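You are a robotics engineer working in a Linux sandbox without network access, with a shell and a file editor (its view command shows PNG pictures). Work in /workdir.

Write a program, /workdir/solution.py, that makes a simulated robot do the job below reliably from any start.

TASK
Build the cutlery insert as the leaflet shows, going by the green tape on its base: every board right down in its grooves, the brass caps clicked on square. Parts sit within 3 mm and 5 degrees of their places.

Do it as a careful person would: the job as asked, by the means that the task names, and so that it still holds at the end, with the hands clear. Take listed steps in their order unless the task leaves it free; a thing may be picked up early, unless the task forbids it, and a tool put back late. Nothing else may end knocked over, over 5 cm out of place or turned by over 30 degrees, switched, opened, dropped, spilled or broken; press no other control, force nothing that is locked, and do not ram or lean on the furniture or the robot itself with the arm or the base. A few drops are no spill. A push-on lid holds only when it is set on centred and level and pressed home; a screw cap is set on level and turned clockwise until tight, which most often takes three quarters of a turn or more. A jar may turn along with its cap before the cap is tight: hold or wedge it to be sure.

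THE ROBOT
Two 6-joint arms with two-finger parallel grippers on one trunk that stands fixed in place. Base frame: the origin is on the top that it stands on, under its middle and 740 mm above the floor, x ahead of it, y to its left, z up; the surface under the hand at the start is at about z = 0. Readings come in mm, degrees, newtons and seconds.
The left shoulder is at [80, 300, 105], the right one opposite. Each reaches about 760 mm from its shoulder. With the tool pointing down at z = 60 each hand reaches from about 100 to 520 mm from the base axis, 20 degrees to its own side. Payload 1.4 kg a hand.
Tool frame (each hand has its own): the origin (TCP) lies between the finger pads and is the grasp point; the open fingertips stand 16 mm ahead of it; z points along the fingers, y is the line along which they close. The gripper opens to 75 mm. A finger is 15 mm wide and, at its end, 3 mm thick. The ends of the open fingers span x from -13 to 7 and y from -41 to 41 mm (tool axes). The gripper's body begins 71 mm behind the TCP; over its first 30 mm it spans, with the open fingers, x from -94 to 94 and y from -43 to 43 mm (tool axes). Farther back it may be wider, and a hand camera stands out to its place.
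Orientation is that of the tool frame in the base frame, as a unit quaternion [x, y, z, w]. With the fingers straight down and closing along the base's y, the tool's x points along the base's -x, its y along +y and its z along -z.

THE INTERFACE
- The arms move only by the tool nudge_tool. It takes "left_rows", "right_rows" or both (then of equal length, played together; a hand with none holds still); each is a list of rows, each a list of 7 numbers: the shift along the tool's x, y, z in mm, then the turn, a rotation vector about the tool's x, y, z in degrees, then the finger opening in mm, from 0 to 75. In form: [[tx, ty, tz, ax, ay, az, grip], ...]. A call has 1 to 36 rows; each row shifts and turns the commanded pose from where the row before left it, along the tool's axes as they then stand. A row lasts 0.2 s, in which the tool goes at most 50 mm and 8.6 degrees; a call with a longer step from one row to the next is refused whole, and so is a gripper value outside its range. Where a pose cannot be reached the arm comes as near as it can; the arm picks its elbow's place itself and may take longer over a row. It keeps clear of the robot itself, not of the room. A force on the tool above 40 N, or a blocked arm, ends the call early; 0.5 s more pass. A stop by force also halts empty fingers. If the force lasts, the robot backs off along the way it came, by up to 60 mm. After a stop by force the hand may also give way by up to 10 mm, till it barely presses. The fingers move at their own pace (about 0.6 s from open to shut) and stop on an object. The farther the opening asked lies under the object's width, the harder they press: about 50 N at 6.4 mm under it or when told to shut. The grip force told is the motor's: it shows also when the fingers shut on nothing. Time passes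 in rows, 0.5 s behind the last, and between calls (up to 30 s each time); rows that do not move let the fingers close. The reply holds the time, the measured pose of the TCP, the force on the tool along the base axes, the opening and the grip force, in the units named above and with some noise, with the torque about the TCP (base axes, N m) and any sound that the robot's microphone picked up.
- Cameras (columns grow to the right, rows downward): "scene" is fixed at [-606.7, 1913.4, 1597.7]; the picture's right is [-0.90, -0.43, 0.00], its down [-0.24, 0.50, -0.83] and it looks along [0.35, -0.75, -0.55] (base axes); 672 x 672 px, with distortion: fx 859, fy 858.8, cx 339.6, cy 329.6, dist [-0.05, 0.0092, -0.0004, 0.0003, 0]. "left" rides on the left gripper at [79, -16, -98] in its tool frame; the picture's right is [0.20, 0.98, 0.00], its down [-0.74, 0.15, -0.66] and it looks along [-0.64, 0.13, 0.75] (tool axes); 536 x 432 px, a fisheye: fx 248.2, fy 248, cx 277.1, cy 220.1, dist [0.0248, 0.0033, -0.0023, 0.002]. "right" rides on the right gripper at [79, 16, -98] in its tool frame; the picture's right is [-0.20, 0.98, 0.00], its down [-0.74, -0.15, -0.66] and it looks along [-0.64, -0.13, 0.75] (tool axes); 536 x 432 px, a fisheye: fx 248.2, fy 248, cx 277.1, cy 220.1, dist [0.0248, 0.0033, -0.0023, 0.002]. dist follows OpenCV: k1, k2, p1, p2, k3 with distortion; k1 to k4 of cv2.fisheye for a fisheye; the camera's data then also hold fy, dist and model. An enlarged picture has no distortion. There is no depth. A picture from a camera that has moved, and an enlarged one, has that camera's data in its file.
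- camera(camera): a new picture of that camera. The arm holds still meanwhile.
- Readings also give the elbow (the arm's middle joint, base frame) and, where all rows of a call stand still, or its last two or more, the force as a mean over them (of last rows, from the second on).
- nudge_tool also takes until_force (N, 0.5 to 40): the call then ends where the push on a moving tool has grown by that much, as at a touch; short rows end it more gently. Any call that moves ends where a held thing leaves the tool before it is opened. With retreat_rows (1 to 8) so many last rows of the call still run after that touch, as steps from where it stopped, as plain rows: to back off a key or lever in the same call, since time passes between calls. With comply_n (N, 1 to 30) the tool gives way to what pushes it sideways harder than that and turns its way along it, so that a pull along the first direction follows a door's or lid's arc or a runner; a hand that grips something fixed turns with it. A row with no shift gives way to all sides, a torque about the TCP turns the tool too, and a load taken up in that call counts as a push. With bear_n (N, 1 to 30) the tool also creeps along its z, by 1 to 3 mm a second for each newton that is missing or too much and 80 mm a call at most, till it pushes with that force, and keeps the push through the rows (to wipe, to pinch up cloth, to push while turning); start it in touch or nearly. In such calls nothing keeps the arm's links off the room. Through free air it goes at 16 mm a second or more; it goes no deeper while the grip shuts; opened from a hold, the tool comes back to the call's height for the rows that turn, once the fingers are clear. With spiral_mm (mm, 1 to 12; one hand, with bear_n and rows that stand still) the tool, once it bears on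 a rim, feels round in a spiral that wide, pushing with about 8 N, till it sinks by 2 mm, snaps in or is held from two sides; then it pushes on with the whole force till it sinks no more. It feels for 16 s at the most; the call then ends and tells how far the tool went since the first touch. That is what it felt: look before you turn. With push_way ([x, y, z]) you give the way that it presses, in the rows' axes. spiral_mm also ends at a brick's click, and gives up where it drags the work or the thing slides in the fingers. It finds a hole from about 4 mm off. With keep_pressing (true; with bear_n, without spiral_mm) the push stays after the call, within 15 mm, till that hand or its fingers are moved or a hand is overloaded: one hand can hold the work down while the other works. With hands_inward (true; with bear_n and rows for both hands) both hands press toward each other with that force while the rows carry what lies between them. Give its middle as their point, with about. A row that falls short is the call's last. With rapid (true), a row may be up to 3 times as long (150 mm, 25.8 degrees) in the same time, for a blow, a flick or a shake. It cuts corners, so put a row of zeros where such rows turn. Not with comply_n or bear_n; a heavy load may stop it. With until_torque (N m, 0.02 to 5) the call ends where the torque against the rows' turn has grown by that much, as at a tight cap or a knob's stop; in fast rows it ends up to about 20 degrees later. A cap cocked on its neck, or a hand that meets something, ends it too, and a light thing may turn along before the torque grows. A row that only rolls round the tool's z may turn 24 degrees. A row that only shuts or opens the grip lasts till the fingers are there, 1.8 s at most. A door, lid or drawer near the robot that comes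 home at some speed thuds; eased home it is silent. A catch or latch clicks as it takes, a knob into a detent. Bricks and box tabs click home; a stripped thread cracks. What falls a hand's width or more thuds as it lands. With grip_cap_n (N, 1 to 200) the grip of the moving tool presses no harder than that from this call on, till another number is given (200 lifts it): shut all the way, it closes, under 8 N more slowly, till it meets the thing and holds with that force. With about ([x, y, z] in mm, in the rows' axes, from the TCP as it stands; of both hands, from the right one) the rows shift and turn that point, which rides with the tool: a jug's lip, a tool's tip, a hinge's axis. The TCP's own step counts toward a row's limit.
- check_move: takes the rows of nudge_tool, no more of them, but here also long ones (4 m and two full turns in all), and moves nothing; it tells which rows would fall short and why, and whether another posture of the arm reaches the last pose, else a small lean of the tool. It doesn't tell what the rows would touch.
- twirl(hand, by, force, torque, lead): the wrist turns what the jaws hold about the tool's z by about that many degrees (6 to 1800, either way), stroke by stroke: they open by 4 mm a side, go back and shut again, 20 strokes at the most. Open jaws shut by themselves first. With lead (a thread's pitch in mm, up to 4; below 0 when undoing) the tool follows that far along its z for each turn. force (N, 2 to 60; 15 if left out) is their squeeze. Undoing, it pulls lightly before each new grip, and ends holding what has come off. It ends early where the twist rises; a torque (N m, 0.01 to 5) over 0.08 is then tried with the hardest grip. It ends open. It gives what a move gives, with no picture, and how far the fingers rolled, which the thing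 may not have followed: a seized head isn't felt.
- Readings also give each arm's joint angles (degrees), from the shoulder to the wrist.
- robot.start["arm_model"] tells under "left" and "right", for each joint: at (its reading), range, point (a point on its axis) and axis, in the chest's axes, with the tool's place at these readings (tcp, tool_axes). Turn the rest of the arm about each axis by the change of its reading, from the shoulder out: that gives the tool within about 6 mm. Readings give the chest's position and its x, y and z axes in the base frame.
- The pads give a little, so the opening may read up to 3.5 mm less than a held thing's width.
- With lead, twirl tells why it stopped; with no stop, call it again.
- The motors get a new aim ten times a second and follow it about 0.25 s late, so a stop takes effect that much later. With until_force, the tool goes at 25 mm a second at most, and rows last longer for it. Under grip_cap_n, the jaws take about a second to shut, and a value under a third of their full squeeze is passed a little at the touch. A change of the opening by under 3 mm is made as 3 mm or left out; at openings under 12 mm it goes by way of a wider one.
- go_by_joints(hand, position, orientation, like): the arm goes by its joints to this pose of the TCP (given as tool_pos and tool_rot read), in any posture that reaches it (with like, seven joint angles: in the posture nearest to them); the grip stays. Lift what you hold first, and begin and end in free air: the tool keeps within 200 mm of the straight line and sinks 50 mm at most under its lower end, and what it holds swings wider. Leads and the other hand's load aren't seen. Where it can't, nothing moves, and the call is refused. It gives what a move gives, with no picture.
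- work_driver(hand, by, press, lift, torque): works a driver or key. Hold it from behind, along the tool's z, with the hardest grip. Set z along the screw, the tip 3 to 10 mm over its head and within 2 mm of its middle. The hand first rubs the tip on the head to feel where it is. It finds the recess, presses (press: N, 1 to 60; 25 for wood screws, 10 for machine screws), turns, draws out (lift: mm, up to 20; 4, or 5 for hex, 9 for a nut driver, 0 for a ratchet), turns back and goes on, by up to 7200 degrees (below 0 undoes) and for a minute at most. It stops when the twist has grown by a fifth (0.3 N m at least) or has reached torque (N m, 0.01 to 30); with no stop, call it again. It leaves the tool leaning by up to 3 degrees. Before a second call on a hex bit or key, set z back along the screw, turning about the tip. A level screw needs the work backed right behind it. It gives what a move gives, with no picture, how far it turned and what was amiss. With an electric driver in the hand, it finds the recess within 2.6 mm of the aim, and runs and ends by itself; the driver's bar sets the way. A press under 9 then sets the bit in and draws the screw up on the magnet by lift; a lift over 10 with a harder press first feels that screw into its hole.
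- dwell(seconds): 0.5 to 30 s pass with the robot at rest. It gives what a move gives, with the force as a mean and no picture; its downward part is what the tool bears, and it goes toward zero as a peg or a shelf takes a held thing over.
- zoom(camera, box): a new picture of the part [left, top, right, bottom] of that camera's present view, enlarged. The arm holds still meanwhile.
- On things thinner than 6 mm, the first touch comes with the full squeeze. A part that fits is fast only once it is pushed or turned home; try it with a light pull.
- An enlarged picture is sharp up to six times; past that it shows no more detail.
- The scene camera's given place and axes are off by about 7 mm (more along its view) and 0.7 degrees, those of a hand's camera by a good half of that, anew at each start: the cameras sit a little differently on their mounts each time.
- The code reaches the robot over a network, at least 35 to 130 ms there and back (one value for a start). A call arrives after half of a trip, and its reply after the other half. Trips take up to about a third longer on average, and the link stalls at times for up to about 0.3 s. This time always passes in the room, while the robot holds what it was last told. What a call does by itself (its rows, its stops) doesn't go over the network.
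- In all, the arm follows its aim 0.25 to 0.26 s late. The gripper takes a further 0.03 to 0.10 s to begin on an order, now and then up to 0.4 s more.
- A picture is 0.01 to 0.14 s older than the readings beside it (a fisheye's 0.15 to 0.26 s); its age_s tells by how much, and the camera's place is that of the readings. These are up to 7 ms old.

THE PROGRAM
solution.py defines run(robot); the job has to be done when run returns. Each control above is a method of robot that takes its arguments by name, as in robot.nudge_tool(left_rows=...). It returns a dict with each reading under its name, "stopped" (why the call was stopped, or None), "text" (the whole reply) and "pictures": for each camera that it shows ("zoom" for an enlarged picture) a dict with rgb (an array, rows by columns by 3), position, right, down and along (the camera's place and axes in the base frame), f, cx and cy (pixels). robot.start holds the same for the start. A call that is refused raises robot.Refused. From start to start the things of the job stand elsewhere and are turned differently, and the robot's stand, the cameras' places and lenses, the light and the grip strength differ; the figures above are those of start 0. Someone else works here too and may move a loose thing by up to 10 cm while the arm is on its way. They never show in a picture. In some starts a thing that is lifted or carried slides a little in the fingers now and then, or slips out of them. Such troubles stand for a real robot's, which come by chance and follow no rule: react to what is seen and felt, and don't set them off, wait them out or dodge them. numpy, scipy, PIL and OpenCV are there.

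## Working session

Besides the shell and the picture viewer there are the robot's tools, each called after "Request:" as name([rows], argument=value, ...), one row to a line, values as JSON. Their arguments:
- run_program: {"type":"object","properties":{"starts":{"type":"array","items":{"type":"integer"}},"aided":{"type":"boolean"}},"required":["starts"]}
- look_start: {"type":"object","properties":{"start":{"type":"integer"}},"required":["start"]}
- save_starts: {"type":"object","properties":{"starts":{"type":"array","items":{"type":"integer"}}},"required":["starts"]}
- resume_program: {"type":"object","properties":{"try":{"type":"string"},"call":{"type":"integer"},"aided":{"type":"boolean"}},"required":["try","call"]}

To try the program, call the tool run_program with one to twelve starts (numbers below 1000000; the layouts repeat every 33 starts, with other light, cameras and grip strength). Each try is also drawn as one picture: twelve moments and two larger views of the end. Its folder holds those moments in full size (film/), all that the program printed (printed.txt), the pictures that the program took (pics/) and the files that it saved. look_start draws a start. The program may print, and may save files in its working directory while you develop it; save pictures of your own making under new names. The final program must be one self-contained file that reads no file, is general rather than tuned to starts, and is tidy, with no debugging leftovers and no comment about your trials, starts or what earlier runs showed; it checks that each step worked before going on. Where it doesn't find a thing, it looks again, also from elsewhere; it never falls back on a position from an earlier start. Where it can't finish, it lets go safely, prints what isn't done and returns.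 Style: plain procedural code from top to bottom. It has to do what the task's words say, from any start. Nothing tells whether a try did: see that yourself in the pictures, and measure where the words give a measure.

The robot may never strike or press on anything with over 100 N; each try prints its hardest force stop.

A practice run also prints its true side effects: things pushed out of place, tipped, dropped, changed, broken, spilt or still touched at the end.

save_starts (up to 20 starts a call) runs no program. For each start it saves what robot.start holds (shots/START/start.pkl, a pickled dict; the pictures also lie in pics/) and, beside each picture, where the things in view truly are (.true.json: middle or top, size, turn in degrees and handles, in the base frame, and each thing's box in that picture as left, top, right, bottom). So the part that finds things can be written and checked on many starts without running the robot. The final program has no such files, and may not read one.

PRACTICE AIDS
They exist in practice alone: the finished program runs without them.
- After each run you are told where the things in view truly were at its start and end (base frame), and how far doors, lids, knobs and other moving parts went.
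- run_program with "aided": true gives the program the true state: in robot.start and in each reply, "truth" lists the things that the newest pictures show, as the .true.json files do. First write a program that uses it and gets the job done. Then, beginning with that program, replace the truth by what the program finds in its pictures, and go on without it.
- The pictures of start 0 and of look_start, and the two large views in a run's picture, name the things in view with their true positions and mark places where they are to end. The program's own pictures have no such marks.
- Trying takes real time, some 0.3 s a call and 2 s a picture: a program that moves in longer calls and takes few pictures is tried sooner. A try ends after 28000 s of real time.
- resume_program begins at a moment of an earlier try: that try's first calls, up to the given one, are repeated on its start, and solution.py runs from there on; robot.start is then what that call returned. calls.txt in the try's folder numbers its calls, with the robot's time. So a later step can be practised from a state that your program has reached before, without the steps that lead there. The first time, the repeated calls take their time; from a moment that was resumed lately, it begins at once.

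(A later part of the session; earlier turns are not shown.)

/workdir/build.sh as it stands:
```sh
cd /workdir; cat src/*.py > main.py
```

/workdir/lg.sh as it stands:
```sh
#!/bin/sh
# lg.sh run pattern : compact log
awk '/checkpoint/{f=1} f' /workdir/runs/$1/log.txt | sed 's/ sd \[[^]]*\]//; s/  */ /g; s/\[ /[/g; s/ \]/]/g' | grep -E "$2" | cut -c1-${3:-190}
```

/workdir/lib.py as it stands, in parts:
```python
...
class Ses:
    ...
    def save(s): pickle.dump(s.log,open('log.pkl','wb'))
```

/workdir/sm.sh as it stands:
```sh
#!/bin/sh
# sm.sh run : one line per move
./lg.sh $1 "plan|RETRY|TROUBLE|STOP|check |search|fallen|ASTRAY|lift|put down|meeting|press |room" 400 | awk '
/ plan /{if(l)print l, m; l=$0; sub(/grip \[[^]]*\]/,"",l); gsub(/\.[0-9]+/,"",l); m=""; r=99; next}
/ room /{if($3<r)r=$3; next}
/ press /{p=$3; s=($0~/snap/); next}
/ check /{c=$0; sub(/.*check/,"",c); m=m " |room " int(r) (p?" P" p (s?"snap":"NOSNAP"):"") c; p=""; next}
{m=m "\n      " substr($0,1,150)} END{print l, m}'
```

```bash
cd /workdir; for r in 040_start50 040_start48; do ./sm.sh $r | cut -c1-150; done
```

```text
425 plan long wall [359 10 52] right  -6 lean 0 to [-128. 0. 58.] -90 cost 7 7  |room 29 [0.27 0.63 0.43] 0.69 true [212, -251, 33] y-90.0 t0
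499 plan long wall [360 52 51] right  -10 lean 0 to [128. 0. 58.] 90 cost 8 7 
      535 RETRY [1.45 -1.14] |room 28 [0.47 0.56 1.09] 0.91 true [468, -250, 33] y90.0 t0
560 plan short wall [316 96 51] right  -2 lean 0 to [0. 188. 58.] 180 cost 10 7  |room 27 [0.29 0.4 0.37] 0.73 true [340, -62, 33] y-180.0 t0
609 plan short wall [316 139 51] right  -26 lean 0 to [0. -188. 58.] 0 cost 4 15  |room 26 [0.32 0.71 0.41] 0.77 true [340, -438, 33] y0.0 t0
661 plan divider [30 -529 48] right  -6 lean 0 to [0. -94. 54.] 180 cost 3 5  |room 22 [0.67 0.38 0.5] 0.73 true [341, -344, 31] y-180.0 t0
712 plan divider [651 157 44] left  -34 lean 24 to [0. 94. 54.] 180 cost 52 30  |room 21 [0.56 0.7 0.21] 0.68 true [339, -156, 31] y180.0 t0
777 plan divider [449 -735 51] right  -30 lean 0 to [-202 311 46.] -90 cost 12 153 
853 plan divider [130 60 46.] right  -6 lean 0 to [0. 0. 54.] 180 cost 4 5  |room 42 [0.12 0.37 0.51] 0.68 true [340, -250, 31] y0.0 t0
903 plan slat [196 -649 49] right  -6 lean 0 to [-60. -47. 54.] -90 cost 6 7  |room 17 [0.35 0.75 0.16] 0.80 true [279, -297, 31] y90.0 t0
956 plan slat [287 -648 50] right  -6 lean 0 to [60. -47. 54.] -90 cost 9 7  |room 15 [0.62 1. 0.55] 0.94 true [399, -296, 31] y90.0 t0
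1006 plan slat [418 -649 49] right  -22 lean 0 to [60. 47. 54.] -90 cost 9 11  |room 24 [0.32 0.28 0.33] 0.88 true [400, -203, 31] y90.0 t0
1060 plan slat [462 -650 49] right  -30 lean 0 to [60. 141. 54.] -90 cost 7 20  |room 17 [1.02 0.84 0.46] 0.96 true [399, -110, 31] y90.0 t0
1115 plan slat [242 -649 50] right  -6 lean 0 to [-60. -141. 54.] 90 cost 3 7  |room 10 [0.57 0.27 0.47] 0.86 true [279, -391, 31] y-90.0 t0
1164 plan slat [331 -649 49] right  -6 lean 0 to [0. -141. 54.] 90 cost 8 7  |room 15 [0.88 0.32 0.37] 0.98 true [339, -392, 31] y-90.0 t0
1210 plan slat [375 -649 49] right  -14 lean 0 to [60. -141. 54.] 90 cost 3 10  |room 17 [0.25 0.58 0.06] 0.92 true [399, -391, 31] y-90.0 t0
1253 plan cap [495 122 11] left  -6 lean 0 to [-128. 188. 70.] 90 cost 8 15  |room 2 P16snap [0.98 0.59 0.81] 0.81 true [212, -62, 65] y180.0 t0
1316 plan cap [483 -524 11] right  -6 lean 0 to [-128. -188. 70.] 90 cost 11 15 
      1341 ASTRAY [-15.02 5.51 4.47 -2.02 -2.8 0.46] |room 4 P12snap [0.4 0.66 1.37] 0.83 true -
1382 plan cap [522 196 11] left  -30 lean 0 to [128. 188. 70.] 90 cost 6 30  |room 1 P16snap [0.25 1. 0.23] 0.72 true [468, -62, 65] y-1.0 t0
1438 plan cap [637 -531 12.] right  -39 lean 0 to [128. -188. 70.] 0 cost 18 40  |room 8 P20snap [0.77 0.24 0.38] 0.83 true -
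254 plan long wall [371 23 52] right  -6 lean 0 to [-128. 0. 58.] -90 cost 10 7  |room 34 [0.48 1.27 1.15] 0.75 true [212, -251, 33] y-90.0 t0
328 plan long wall [371 63 50] right  -26 lean 0 to [128. 0. 58.] 90 cost 7 25  |room 28 [0.27 0.6 1.68] 0.85 true [467, -250, 33] y90.0 t0
387 plan short wall [325 109 52] right  -18 lean 0 to [0. -188. 58.] 0 cost 9 14  |room 18 [0.44 0.91 0.93] 0.60 true [340, -438, 33] y0.0 t0
440 plan short wall [323 150 51] left  6 lean 0 to [0. 188. 58.] 180 cost 4 20  |room 27 [0.23 0.48 0.94] 0.67 true [339, -62, 33] y-180.0 t0
503 plan divider [152 -654 45] right  -6 lean 0 to [0. -94. 54.] 180 cost 4 5  |room 23 [0.42 0.59 0.71] 0.67 true [339, -344, 31] y-180.0 t0
568 plan divider [279 -474 45] right  -6 lean 0 to [0. 0. 54.] 0 cost 10 5  |room 22 [1.12 0.52 3.7] 0.59 true [339, -250, 31] y0.0 t0
620 plan divider [258 269 44] left  -6 lean 0 to [-175 306 46.] -90 cost 5 114 
677 plan divider [170. 60. 46.] right  -6 lean 0 to [0. 94. 54.] 180 cost 5 5  |room 23 [0.24 0.41 0.46] 0.59 true [339, -156, 31] y0.0 t0
742 plan slat [238 -641 50] right  -6 lean 0 to [60. -47. 54.] 90 cost 7 8  |room 16 [0.64 0.61 0.6] 0.92 true [399, -298, 31] y-90.0 t0
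789 plan slat [281 -638 48] right  -6 lean 0 to [-60. -47. 54.] 90 cost 7 7  |room 16 [1.01 0.41 0.75] 0.96 true [279, -298, 31] y-90.0 t0
834 plan slat [413 -634 48] right  -18 lean 0 to [60. 47. 54.] -90 cost 10 11  |room 26 [1. 0.25 0.2] 0.86 true [399, -202, 31] y90.0 t0
892 plan slat [500 -631. 49] right  -34 lean 0 to [60. 141. 54.] -90 cost 9 43 
      940 RETRY [1.15 0.15] |room 4 [0.5 0.16 0.23] 0.90 true [399, -110, 31] y90.0 t0
959 plan slat [325 -637 48] right  -10 lean 0 to [-60. -141. 54.] 90 cost 7 8  |room 17 [0.29 0.33 0.21] 0.84 true [279, -392, 31] y-90.0 t0
1005 plan slat [369 -635 48] right  -14 lean 0 to [0. -141. 54.] 90 cost 4 10  |room 20 [0.45 0.43 0.45] 0.85 true [339, -392, 31] y-90.0 t0
1048 plan slat [458 -633 48] right  -26 lean 0 to [60. -141. 54.] 90 cost 4 15  |room 23 [0.13 0.54 0.45] 0.87 true [399, -392, 31] y-90.0 t0
1093 plan cap [540 191 11] left  -12 lean 0 to [-128. 188. 70.] 0 cost 10 17  |room 3 P16snap [0.22 0.53 0.74] 0.81 true [211, -62, 65] y-1.0 t0
1158 plan cap [512 -491 11] right  -9 lean 0 to [-128. -188. 70.] 90 cost 13 16  |room 6 P16snap [0.32 1.34 0.21] 0.80 true -
1221 plan cap [590 139 11] left  -33 lean 0 to [128. 188. 70.] 0 cost 8 33  |room 0 P20snap [2.18 0.22 0.65] 0.93 true [467, -62, 65] y-90.0 t0
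1277 plan cap [586 -601 12] right  -42 lean 0 to [128. -188. 70.] 90 cost 7 43 
      1324 TROUBLE a cap has turned too far in the fingers
      1327 put down 9.15 [-232.24 -231.83 12.] 90.00
1350 plan cap [130 -480 12.] right  -9 lean 0 to [128. -188. 70.] 90 cost 10 19  |room 3 P12snap [0.42 1.07 0.6] 0.89 true -
```

```bash
cd /workdir; ls; wc -l src/*.py; ls runs | tail -10
```

```text
__pycache__
bench.py
build.sh
ck
dev.py
dry.py
edit.py
final.py
final_032.py
final_034.py
lg.sh
lib.py
main.py
mont.py
pics
runs
shots
sm.sh
sol_drop.py
sol_full.py
solution.py
src
src_017
src_021
src_024
src_027
src_031
src_032
src_034
src_039
start0
strip.py
vis.py
   155 src/10_head.py
   138 src/20_parts.py
   248 src/30_vision.py
    98 src/35_space.py
   179 src/40_motion.py
   129 src/50_calibrate.py
   246 src/55_find.py
   189 src/56_fallen.py
   104 src/58_look.py
   354 src/60_handle.py
   156 src/70_plan.py
   125 src/80_mend.py
   122 src/90_run.py
  2243 total
034_start38
034_start43
035_start38
035_start43
036_start38
037_start43
038_start43
039_start43
040_start48
040_start50
```

```bash
cd /workdir; sh build.sh; python strip.py; cp final.py final_039.py; cp sol_full.py solution.py; cat solution.py; nproc
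```

```text
2204 lines, longest 142
unused ['MISTAKEN', 'edge_points', 'grip_choices', 'part_boxes', 'run', 'side_grip_choices']
import sys; sys.path.insert(0,'/workdir')
import main, dev
main.PATIENCE=10
dev.SAVE[0]=False
_b=main.build
def build():
    dev.SAVE[0]=True; _b()
main.build=build
def run(robot):
    main.run(dev.Counted(robot))
2
```

Request:
run_program(starts=[38,51], aided=true)

```text
start 38: the program ran to its end; ended at 1776 s after 1054 calls; force stops 0; side effects: none; picture: runs/041_start38/film.png
truly, at the start (base frame, mm): long oak wall middle [365.0, 312.0, 29.0], turned 0.0 degrees; short oak wall middle [320.0, 398.0, 29.0], turned 0.0 degrees; long oak wall middle [365.0, 355.0, 29.0], turned 0.0 degrees; short oak wall middle [320.0, 441.0, 29.0], turned 0.0 degrees; walnut divider middle [413.0, 559.0, 23.0], turned -31.0 degrees; walnut divider middle [95.0, -50.0, 23.0], turned 89.0 degrees; walnut divider middle [370.0, -474.0, 23.0], turned 6.0 degrees; beech slat middle [210.0, -345.0, 27.0], turned -90.0 degrees; beech slat middle [254.0, -345.0, 27.0], turned -90.0 degrees; beech slat middle [298.0, -345.0, 27.0], turned -90.0 degrees; beech slat middle [342.0, -345.0, 27.0], turned -90.0 degrees; beech slat middle [386.0, -345.0, 27.0], turned -90.0 degrees; beech slat middle [430.0, -345.0, 27.0], turned -90.0 degrees; beech slat middle [474.0, -345.0, 27.0], turned -90.0 degrees; brass corner cap middle [499.0, 456.0, 6.0], turned 72.0 degrees; brass corner cap middle [639.0, 412.0, 6.0], turned -144.0 degrees
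truly, at the end (base frame, mm): long oak wall middle [469.0, 50.0, 33.0], turned 90.0 degrees; short oak wall middle [340.0, 238.0, 33.0], turned -180.0 degrees; long oak wall middle [212.0, 50.0, 33.0], turned -90.0 degrees; short oak wall middle [341.0, -138.0, 33.0], turned 0.0 degrees; walnut divider middle [341.0, 51.0, 31.0], turned -180.0 degrees; walnut divider middle [340.0, 144.0, 31.0], turned -180.0 degrees; walnut divider middle [340.0, -44.0, 31.0], turned 0.0 degrees; beech slat middle [281.0, -91.0, 31.0], turned 90.0 degrees; beech slat middle [401.0, -91.0, 31.0], turned 90.0 degrees; beech slat middle [281.0, 3.0, 31.0], turned 90.0 degrees; beech slat middle [401.0, 97.0, 31.0], turned 90.0 degrees; beech slat middle [401.0, 3.0, 31.0], turned 90.0 degrees; beech slat middle [340.0, -92.0, 31.0], turned 90.0 degrees; beech slat middle [400.0, 191.0, 31.0], turned 90.0 degrees; brass corner cap middle [212.0, 238.0, 65.0], turned -90.0 degrees; brass corner cap middle [468.0, 238.0, 65.0], turned 178.0 degrees
a long wall stands otherwise than was planned for
a long wall stands otherwise than was planned for
stopped in row 8 (left hand): the held thing left the tool; the commanded pose is now the measured one
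stopped in row 7 (right hand): the held thing left the tool; the commanded pose is now the measured one
a cap is no longer to be seen below the fingers
a cap is not where it was
the insert is built

start 51: the program ran to its end; ended at 1443 s after 910 calls; force stops 0; side effects: none; picture: runs/041_start51/film.png
truly, at the start (base frame, mm): long oak wall middle [365.0, 212.0, 29.0], turned 0.0 degrees; short oak wall middle [320.0, 298.0, 29.0], turned 0.0 degrees; long oak wall middle [365.0, 255.0, 29.0], turned 0.0 degrees; short oak wall middle [320.0, 341.0, 29.0], turned 0.0 degrees; walnut divider middle [320.0, 384.0, 27.0], turned 0.0 degrees; walnut divider middle [320.0, -312.0, 27.0], turned 0.0 degrees; walnut divider middle [633.0, -359.0, 23.0], turned 77.0 degrees; beech slat middle [210.0, -445.0, 27.0], turned -90.0 degrees; beech slat middle [254.0, -445.0, 27.0], turned -90.0 degrees; beech slat middle [298.0, -445.0, 27.0], turned -90.0 degrees; beech slat middle [342.0, -445.0, 27.0], turned -90.0 degrees; beech slat middle [386.0, -445.0, 27.0], turned -90.0 degrees; beech slat middle [430.0, -445.0, 27.0], turned -90.0 degrees; beech slat middle [474.0, -445.0, 27.0], turned -90.0 degrees; brass corner cap middle [619.0, 252.0, 6.0], turned 94.0 degrees; brass corner cap middle [581.0, 383.0, 6.0], turned -175.0 degrees
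truly, at the end (base frame, mm): long oak wall middle [468.0, -50.0, 33.0], turned 90.0 degrees; short oak wall middle [340.0, 138.0, 33.0], turned 180.0 degrees; long oak wall middle [212.0, -50.0, 33.0], turned -90.0 degrees; short oak wall middle [340.0, -238.0, 33.0], turned 0.0 degrees; walnut divider middle [339.0, 44.0, 31.0], turned 0.0 degrees; walnut divider middle [340.0, -144.0, 31.0], turned 0.0 degrees; walnut divider middle [339.0, -50.0, 31.0], turned 0.0 degrees; beech slat middle [280.0, -191.0, 31.0], turned 90.0 degrees; beech slat middle [340.0, -190.0, 31.0], turned 90.0 degrees; beech slat middle [400.0, -97.0, 31.0], turned 90.0 degrees; beech slat middle [400.0, -190.0, 31.0], turned 90.0 degrees; beech slat middle [280.0, -97.0, 31.0], turned 90.0 degrees; beech slat middle [399.0, -3.0, 31.0], turned 90.0 degrees; beech slat middle [400.0, 90.0, 31.0], turned 90.0 degrees; brass corner cap middle [468.0, 138.0, 65.0], turned 90.0 degrees; brass corner cap middle [212.0, 138.0, 65.0], turned 90.0 degrees
the insert is built
```

View /workdir/runs/041_start38/film.png

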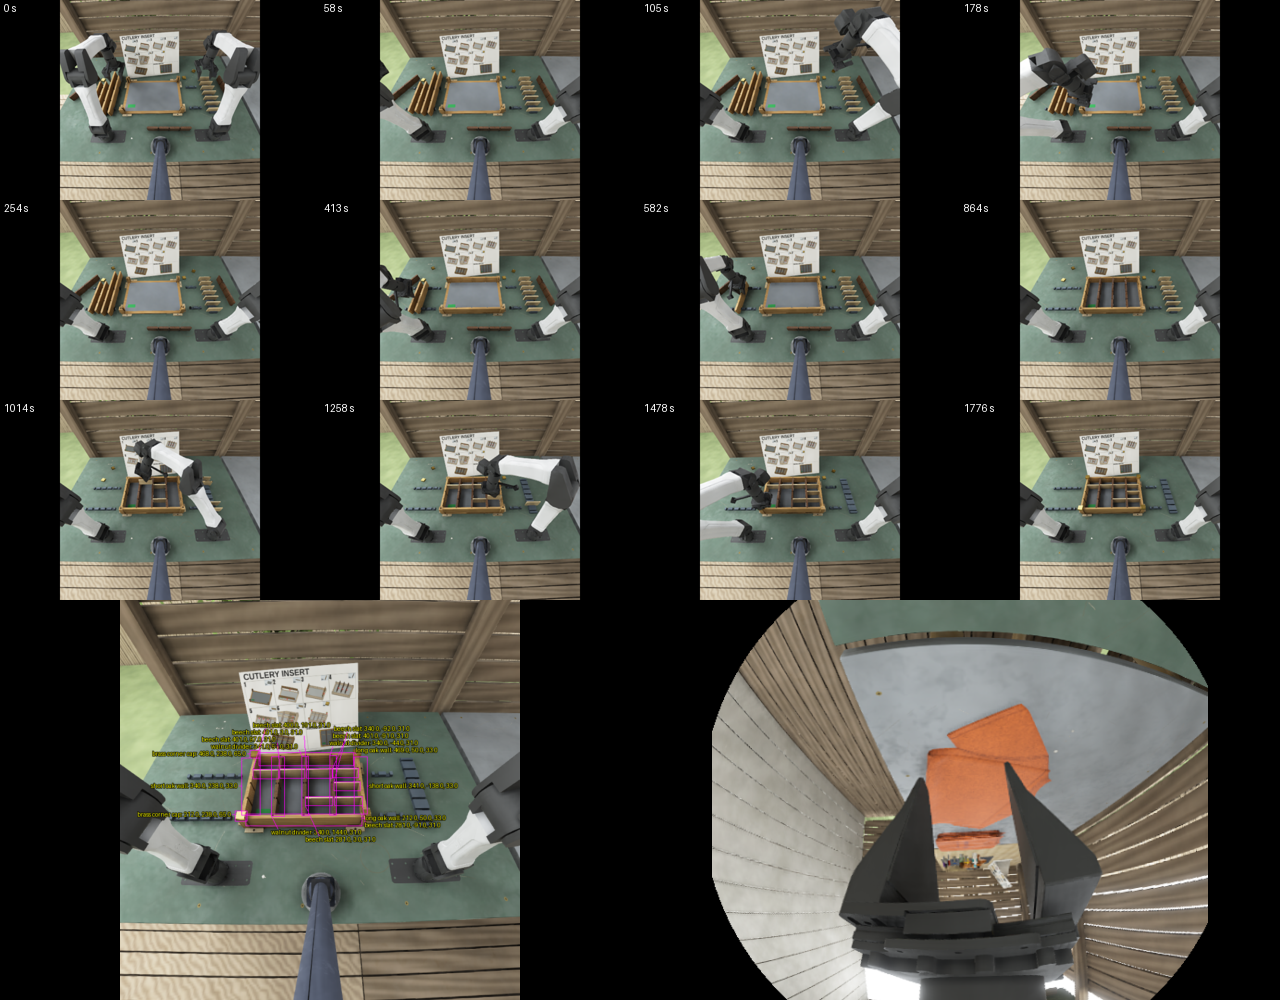

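```bash
cd /workdir; ./sm.sh 041_start38 | cut -c1-150; ./sm.sh 041_start51 | cut -c1-150
```

```text
256 plan long wall [351 326 53] left  -6 lean 0 to [-128. 0. 58.] -90 cost 6 5 
      283 TROUBLE a long wall stands otherwise than was planned for
290 plan long wall [348 368 51] left  -6 lean 0 to [-128. 0. 58.] -90 cost 13 5  |room 31 [0.14 0.68 1.43] 0.78 true [212, 50, 33] y-90.0 t0
335 plan long wall [254 321 57] left  6 lean 0 to [128. 0. 58.] 90 cost 5 19 
      343 TROUBLE a long wall stands otherwise than was planned for
347 plan long wall [346 325 56] left  10 lean 0 to [128. 0. 58.] 90 cost 11 20  |room 26 [0.6 0.67 0.19] 0.89 true [468, 50, 33] y90.0 t0
397 plan short wall [299 454 53] left  -26 lean 0 to [0. -188. 58.] 0 cost 6 17 
      419 STOP stopped in row 8 (left hand): the held thing left the tool; the commanded pose is now the measured one [] [-39.7 -16.5 119.5 52.4 74.1 
      419 TROUBLE stopped in row 8 (left hand): the held thing left the tool; the commanded pose is now the measured one
      424 search ['short wall'] [297.83 453.49 124.25] 5
      483 fallen short wall [294.28 453.34 27.99] [-0.02 0.02 1.] 1.27
483 plan short wall [294 452 52] left  -26 lean 0 to [0. -188. 58.] 0 cost 7 17  |room 28 [0.6 0.1 1.39] 0.85 true [340, -138, 33] y0.0 t0
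556 plan short wall [304 410 52] left  -6 lean 0 to [0. 40. 58.] 60 cost 2 115 
609 plan short wall [334 99 58.] left  -10 lean 0 to [0. 188. 58.] 180 cost 6 6  |room 25 [0.02 0.22 0.56] 0.92 true [340, 238, 33] y-180.0 t0
660 plan divider [391 573 46.] left  -6 lean 0 to [0. 0. 54.] 0 cost 3 5  |room 23 [1.04 0.25 1.74] 0.82 true [340, 50, 31] y-180.0 t0
719 plan divider [382 -466 46.] right  -6 lean 0 to [0. -94. 54.] 0 cost 4 6  |room 22 [0.54 0.57 0.69] 0.67 true [340, -44, 31] y0.0 t0
784 plan divider [93 -47 46.] left  -6 lean -16 to [0. 94. 54.] 180 cost 37 8  |room 21 [0.25 0.35 0.34] 0.83 true [340, 144, 31] y-180.0 t0
853 plan slat [307 -335 48] right  -6 lean 0 to [-60. -47. 54.] -90 cost 9 7  |room 16 [0.77 0.38 1.05] 0.82 true [280, 3, 31] y90.0 t0
913 plan slat [394 -332 48] right  -14 lean 0 to [60. -47. 54.] -90 cost 9 11  |room 20 [0.26 0.63 0.03] 0.90 true [401, 3, 31] y90.0 t0
972 plan slat [351 -334 48] right  -26 lean 0 to [60. 47. 54.] -90 cost 4 18  |room 23 [0.23 0.37 0.15] 0.92 true [401, 97, 31] y90.0 t0
1034 plan slat [483 -329 48] right  -6 lean 0 to [0. -47. 54.] -90 cost 8 124  |room 16 [0.79 0.45 0.3] 0.94 true [341, 4, 31] y90.0 t0
1091 plan slat [337 13 54.] left  -18 lean 0 to [60. 141. 54.] -90 cost 8 10  |room 23 [0.59 0.39 0.53] 0.91 true [400, 191, 31] y90.0 t0
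1153 plan slat [440 -330 48] right  -6 lean 0 to [0. -141. 54.] -90 cost 3 7  |room 16 [0.61 0.41 0.11] 0.94 true [340, -92, 31] y90.0 t0
1216 plan slat [220 -338. 47] right  -6 lean 0 to [-60. -141. 54.] -90 cost 7 7  |room 17 [0.97 0.65 1.16] 0.93 true [281, -91, 31] y90.0 t0
1269 plan slat [266 -339 49] right  -6 lean 0 to [60. -141. 54.] -90 cost 2 8 
      1290 STOP stopped in row 7 (right hand): the held thing left the tool; the commanded pose is now the measured one [] [-19.1 -13. 121.2 72. 96.1 
      1290 TROUBLE stopped in row 7 (right hand): the held thing left the tool; the commanded pose is now the measured one
      1295 search ['slat'] [263.5 -339.54 103.12] 5
      1369 fallen slat [263.4 -339.98 27.1] [-0.01 0.02 1.] 92.17
1369 plan slat [263 -339 50] right  -6 lean 0 to [60. -141. 54.] -90 cost 3 8  |room 16 [0.49 0.27 0.37] 0.89 true [401, -91, 31] y90.0 t0
1421 plan cap [478 474 12.] left  -6 lean 0 to [-128. 188. 70.] -90 cost 7 15  |room 5 P12snap [0.7 0.13 0.74] 0.89 true [212, 238, 65] y-90.0 t0
1487 plan cap [514 -178 12.] right  -6 lean 0 to [-128. -188. 70.] 90 cost 10 15  |room 3 P16snap [0.02 1.14 1.26] 0.72 true -
1550 plan cap [593 -266 12.] right  -21 lean 0 to [128. -188. 70.] 90 cost 9 20 
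      1564 TROUBLE a cap is no longer to be seen below the fingers
1570 plan cap [618 438 12.] left  -27 lean 0 to [128. 188. 70.] 0 cost 9 24  |room 0 P16snap [1.04 0.21 0.16] 0.82 true [468, 238, 65] y178.0 t0
1630 plan cap [597 -269 12] right  -21 lean 0 to [128. -188. 70.] 90 cost 9 20 
      1649 TROUBLE a cap is not where it was
      1654 search ['cap'] [597.25 -269.82 12.07] 5
      1718 fallen cap [568.63 -186.44 6.] [0. 0. 1.] 51.97
1718 plan cap [568 -186 12.] right  -21 lean 0 to [128. -188. 70.] 0 cost 10 20  |room 1 P16snap [1.73 0.47 1.61] 0.96 true -
237 plan long wall [369 257 52] left  -6 lean 0 to [-128. 0. 58.] -90 cost 10 5  |room 33 [0.14 0.16 1.38] 0.73 true [212, -50, 33] y-90.0 t0
306 plan long wall [368 206 57] left  -6 lean 0 to [-212 50 50.] -90 cost 3 128 
354 plan long wall [129 0 50.] right  10 lean 0 to [128. 0. 58.] 90 cost 10 16  |room 27 [0.23 1.13 0.71] 0.87 true [468, -50, 33] y90.0 t0
427 plan short wall [319 300 51] left  -6 lean 0 to [-215 530 50.] 0 cost 6 113 
492 plan short wall [130. 480. 50.] left  -10 lean 0 to [0. 188. 58.] 180 cost 4 6  |room 25 [0.46 0.37 0.85] 0.92 true [340, 138, 33] y180.0 t0
544 plan short wall [318 346 51] left  -10 lean 0 to [0. 40. 58.] -60 cost 7 119 
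596 plan short wall [341 -10 58.] right  -6 lean 0 to [0. -188. 58.] 0 cost 7 5  |room 26 [0.9 0.67 2.72] 0.53 true [340, -238, 33] y0.0 t0
660 plan divider [318 386 46] left  -6 lean 0 to [0. 94. 54.] 0 cost 2 6  |room 23 [0.51 0.72 1.] 0.84 true [339, 44, 31] y0.0 t0
716 plan divider [319 -318 48] right  -6 lean 0 to [0. -94. 54.] 0 cost 4 5  |room 24 [0.27 1.04 0.97] 0.57 true [340, -144, 31] y0.0 t0
778 plan divider [633 -367 42] right  -6 lean -24 to [0. 0. 54.] 0 cost 52 6  |room 25 [0.04 0.44 0.14] 0.55 true [340, -49, 31] y0.0 t0
830 plan slat [293 -452 49] right  -6 lean 0 to [60. -47. 54.] -90 cost 8 8  |room 18 [0.16 0.42 0.91] 0.88 true [400, -97, 31] y90.0 t0
880 plan slat [384 -452 49] right  -6 lean 0 to [-60. -47. 54.] -90 cost 9 7  |room 17 [0.76 0.59 0.53] 0.91 true [281, -97, 31] y90.0 t0
932 plan slat [428 -453 49] right  -14 lean 0 to [60. 47. 54.] -90 cost 6 10 
      978 RETRY [-0.42 0.95] |room 23 [0.06 0.82 0.51] 0.87 true [399, -3, 31] y90.0 t0
998 plan slat [473 -452 49] right  -26 lean 0 to [60. 141. 54.] -90 cost 3 15  |room 23 [0.58 0.57 0.93] 0.90 true [400, 90, 31] y90.0 t0
1052 plan slat [340 -452 49] right  -6 lean 0 to [60. -141. 54.] -90 cost 3 7  |room 18 [1.45 0.67 0.95] 0.80 true [400, -190, 31] y90.0 t0
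1107 plan slat [206 -448 48] right  -6 lean 0 to [-60. -141. 54.] -90 cost 6 7  |room 18 [0.53 0.18 0.72] 0.91 true [280, -191, 31] y90.0 t0
1161 plan slat [250 -449. 49] right  -6 lean 0 to [0. -141. 54.] -90 cost 2 7  |room 17 [1.37 0.3 0.71] 0.81 true [340, -190, 31] y90.0 t0
1213 plan cap [485 -374 11] right  -6 lean 0 to [-128. -188. 70.] 90 cost 7 15  |room 2 P16snap [0.91 0.12 0.5] 0.76 true -
1260 plan cap [576 383 11] left  -18 lean 0 to [-128. 188. 70.] -90 cost 8 19  |room 0 P16snap [0.8 0.04 0.65] 0.84 true [212, 138, 65] y90.0 t0
1319 plan cap [529 -261 11] right  -9 lean 0 to [128. -188. 70.] 0 cost 12 16  |room 1 P16snap [1.3 0.59 1.71] 0.91 true -
1375 plan cap [619 256 11] left  -45 lean 0 to [128. 188. 70.] 0 cost 28 47  |room 3 P16snap [1.2 0.27 0.35] 0.83 true [468, 138, 65] y90.0 t0
```

```bash
cd /workdir; ls runs/041_start38/film runs/041_start51/film; python - <<'E'
from PIL import Image
import glob
ims=[]
for r in ['041_start38','041_start51']:
    f=sorted(glob.glob(f'runs/{r}/pics/*zoom*.png')+glob.glob(f'runs/{r}/pics/*scene*.png'),key=lambda s:int(s.split('/')[-1].split('_')[0]))
    print(f[-3:])
    ims.append(Image.open(f[-1]).convert('RGB').resize((672,672)))
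m=Image.new('RGB',(1344,672))
for i,im in enumerate(ims): m.paste(im,(672*i,0))
m.save('/tmp/ends.png')
E
```

```text
runs/041_start38/film:
00_0s.png
01_58s.png
02_105s.png
03_178s.png
04_254s.png
05_413s.png
06_582s.png
07_864s.png
08_1014s.png
09_1258s.png
10_1478s.png
11_1776s.png

runs/041_start51/film:
00_0s.png
01_41s.png
02_85s.png
03_147s.png
04_222s.png
05_338s.png
06_478s.png
07_671s.png
08_873s.png
09_1086s.png
10_1270s.png
11_1443s.png
['runs/041_start38/pics/1110_zoom.png', 'runs/041_start38/pics/1111_zoom.png', 'runs/041_start38/pics/1112_zoom.png']
['runs/041_start51/pics/962_zoom.png', 'runs/041_start51/pics/963_zoom.png', 'runs/041_start51/pics/964_zoom.png']
```

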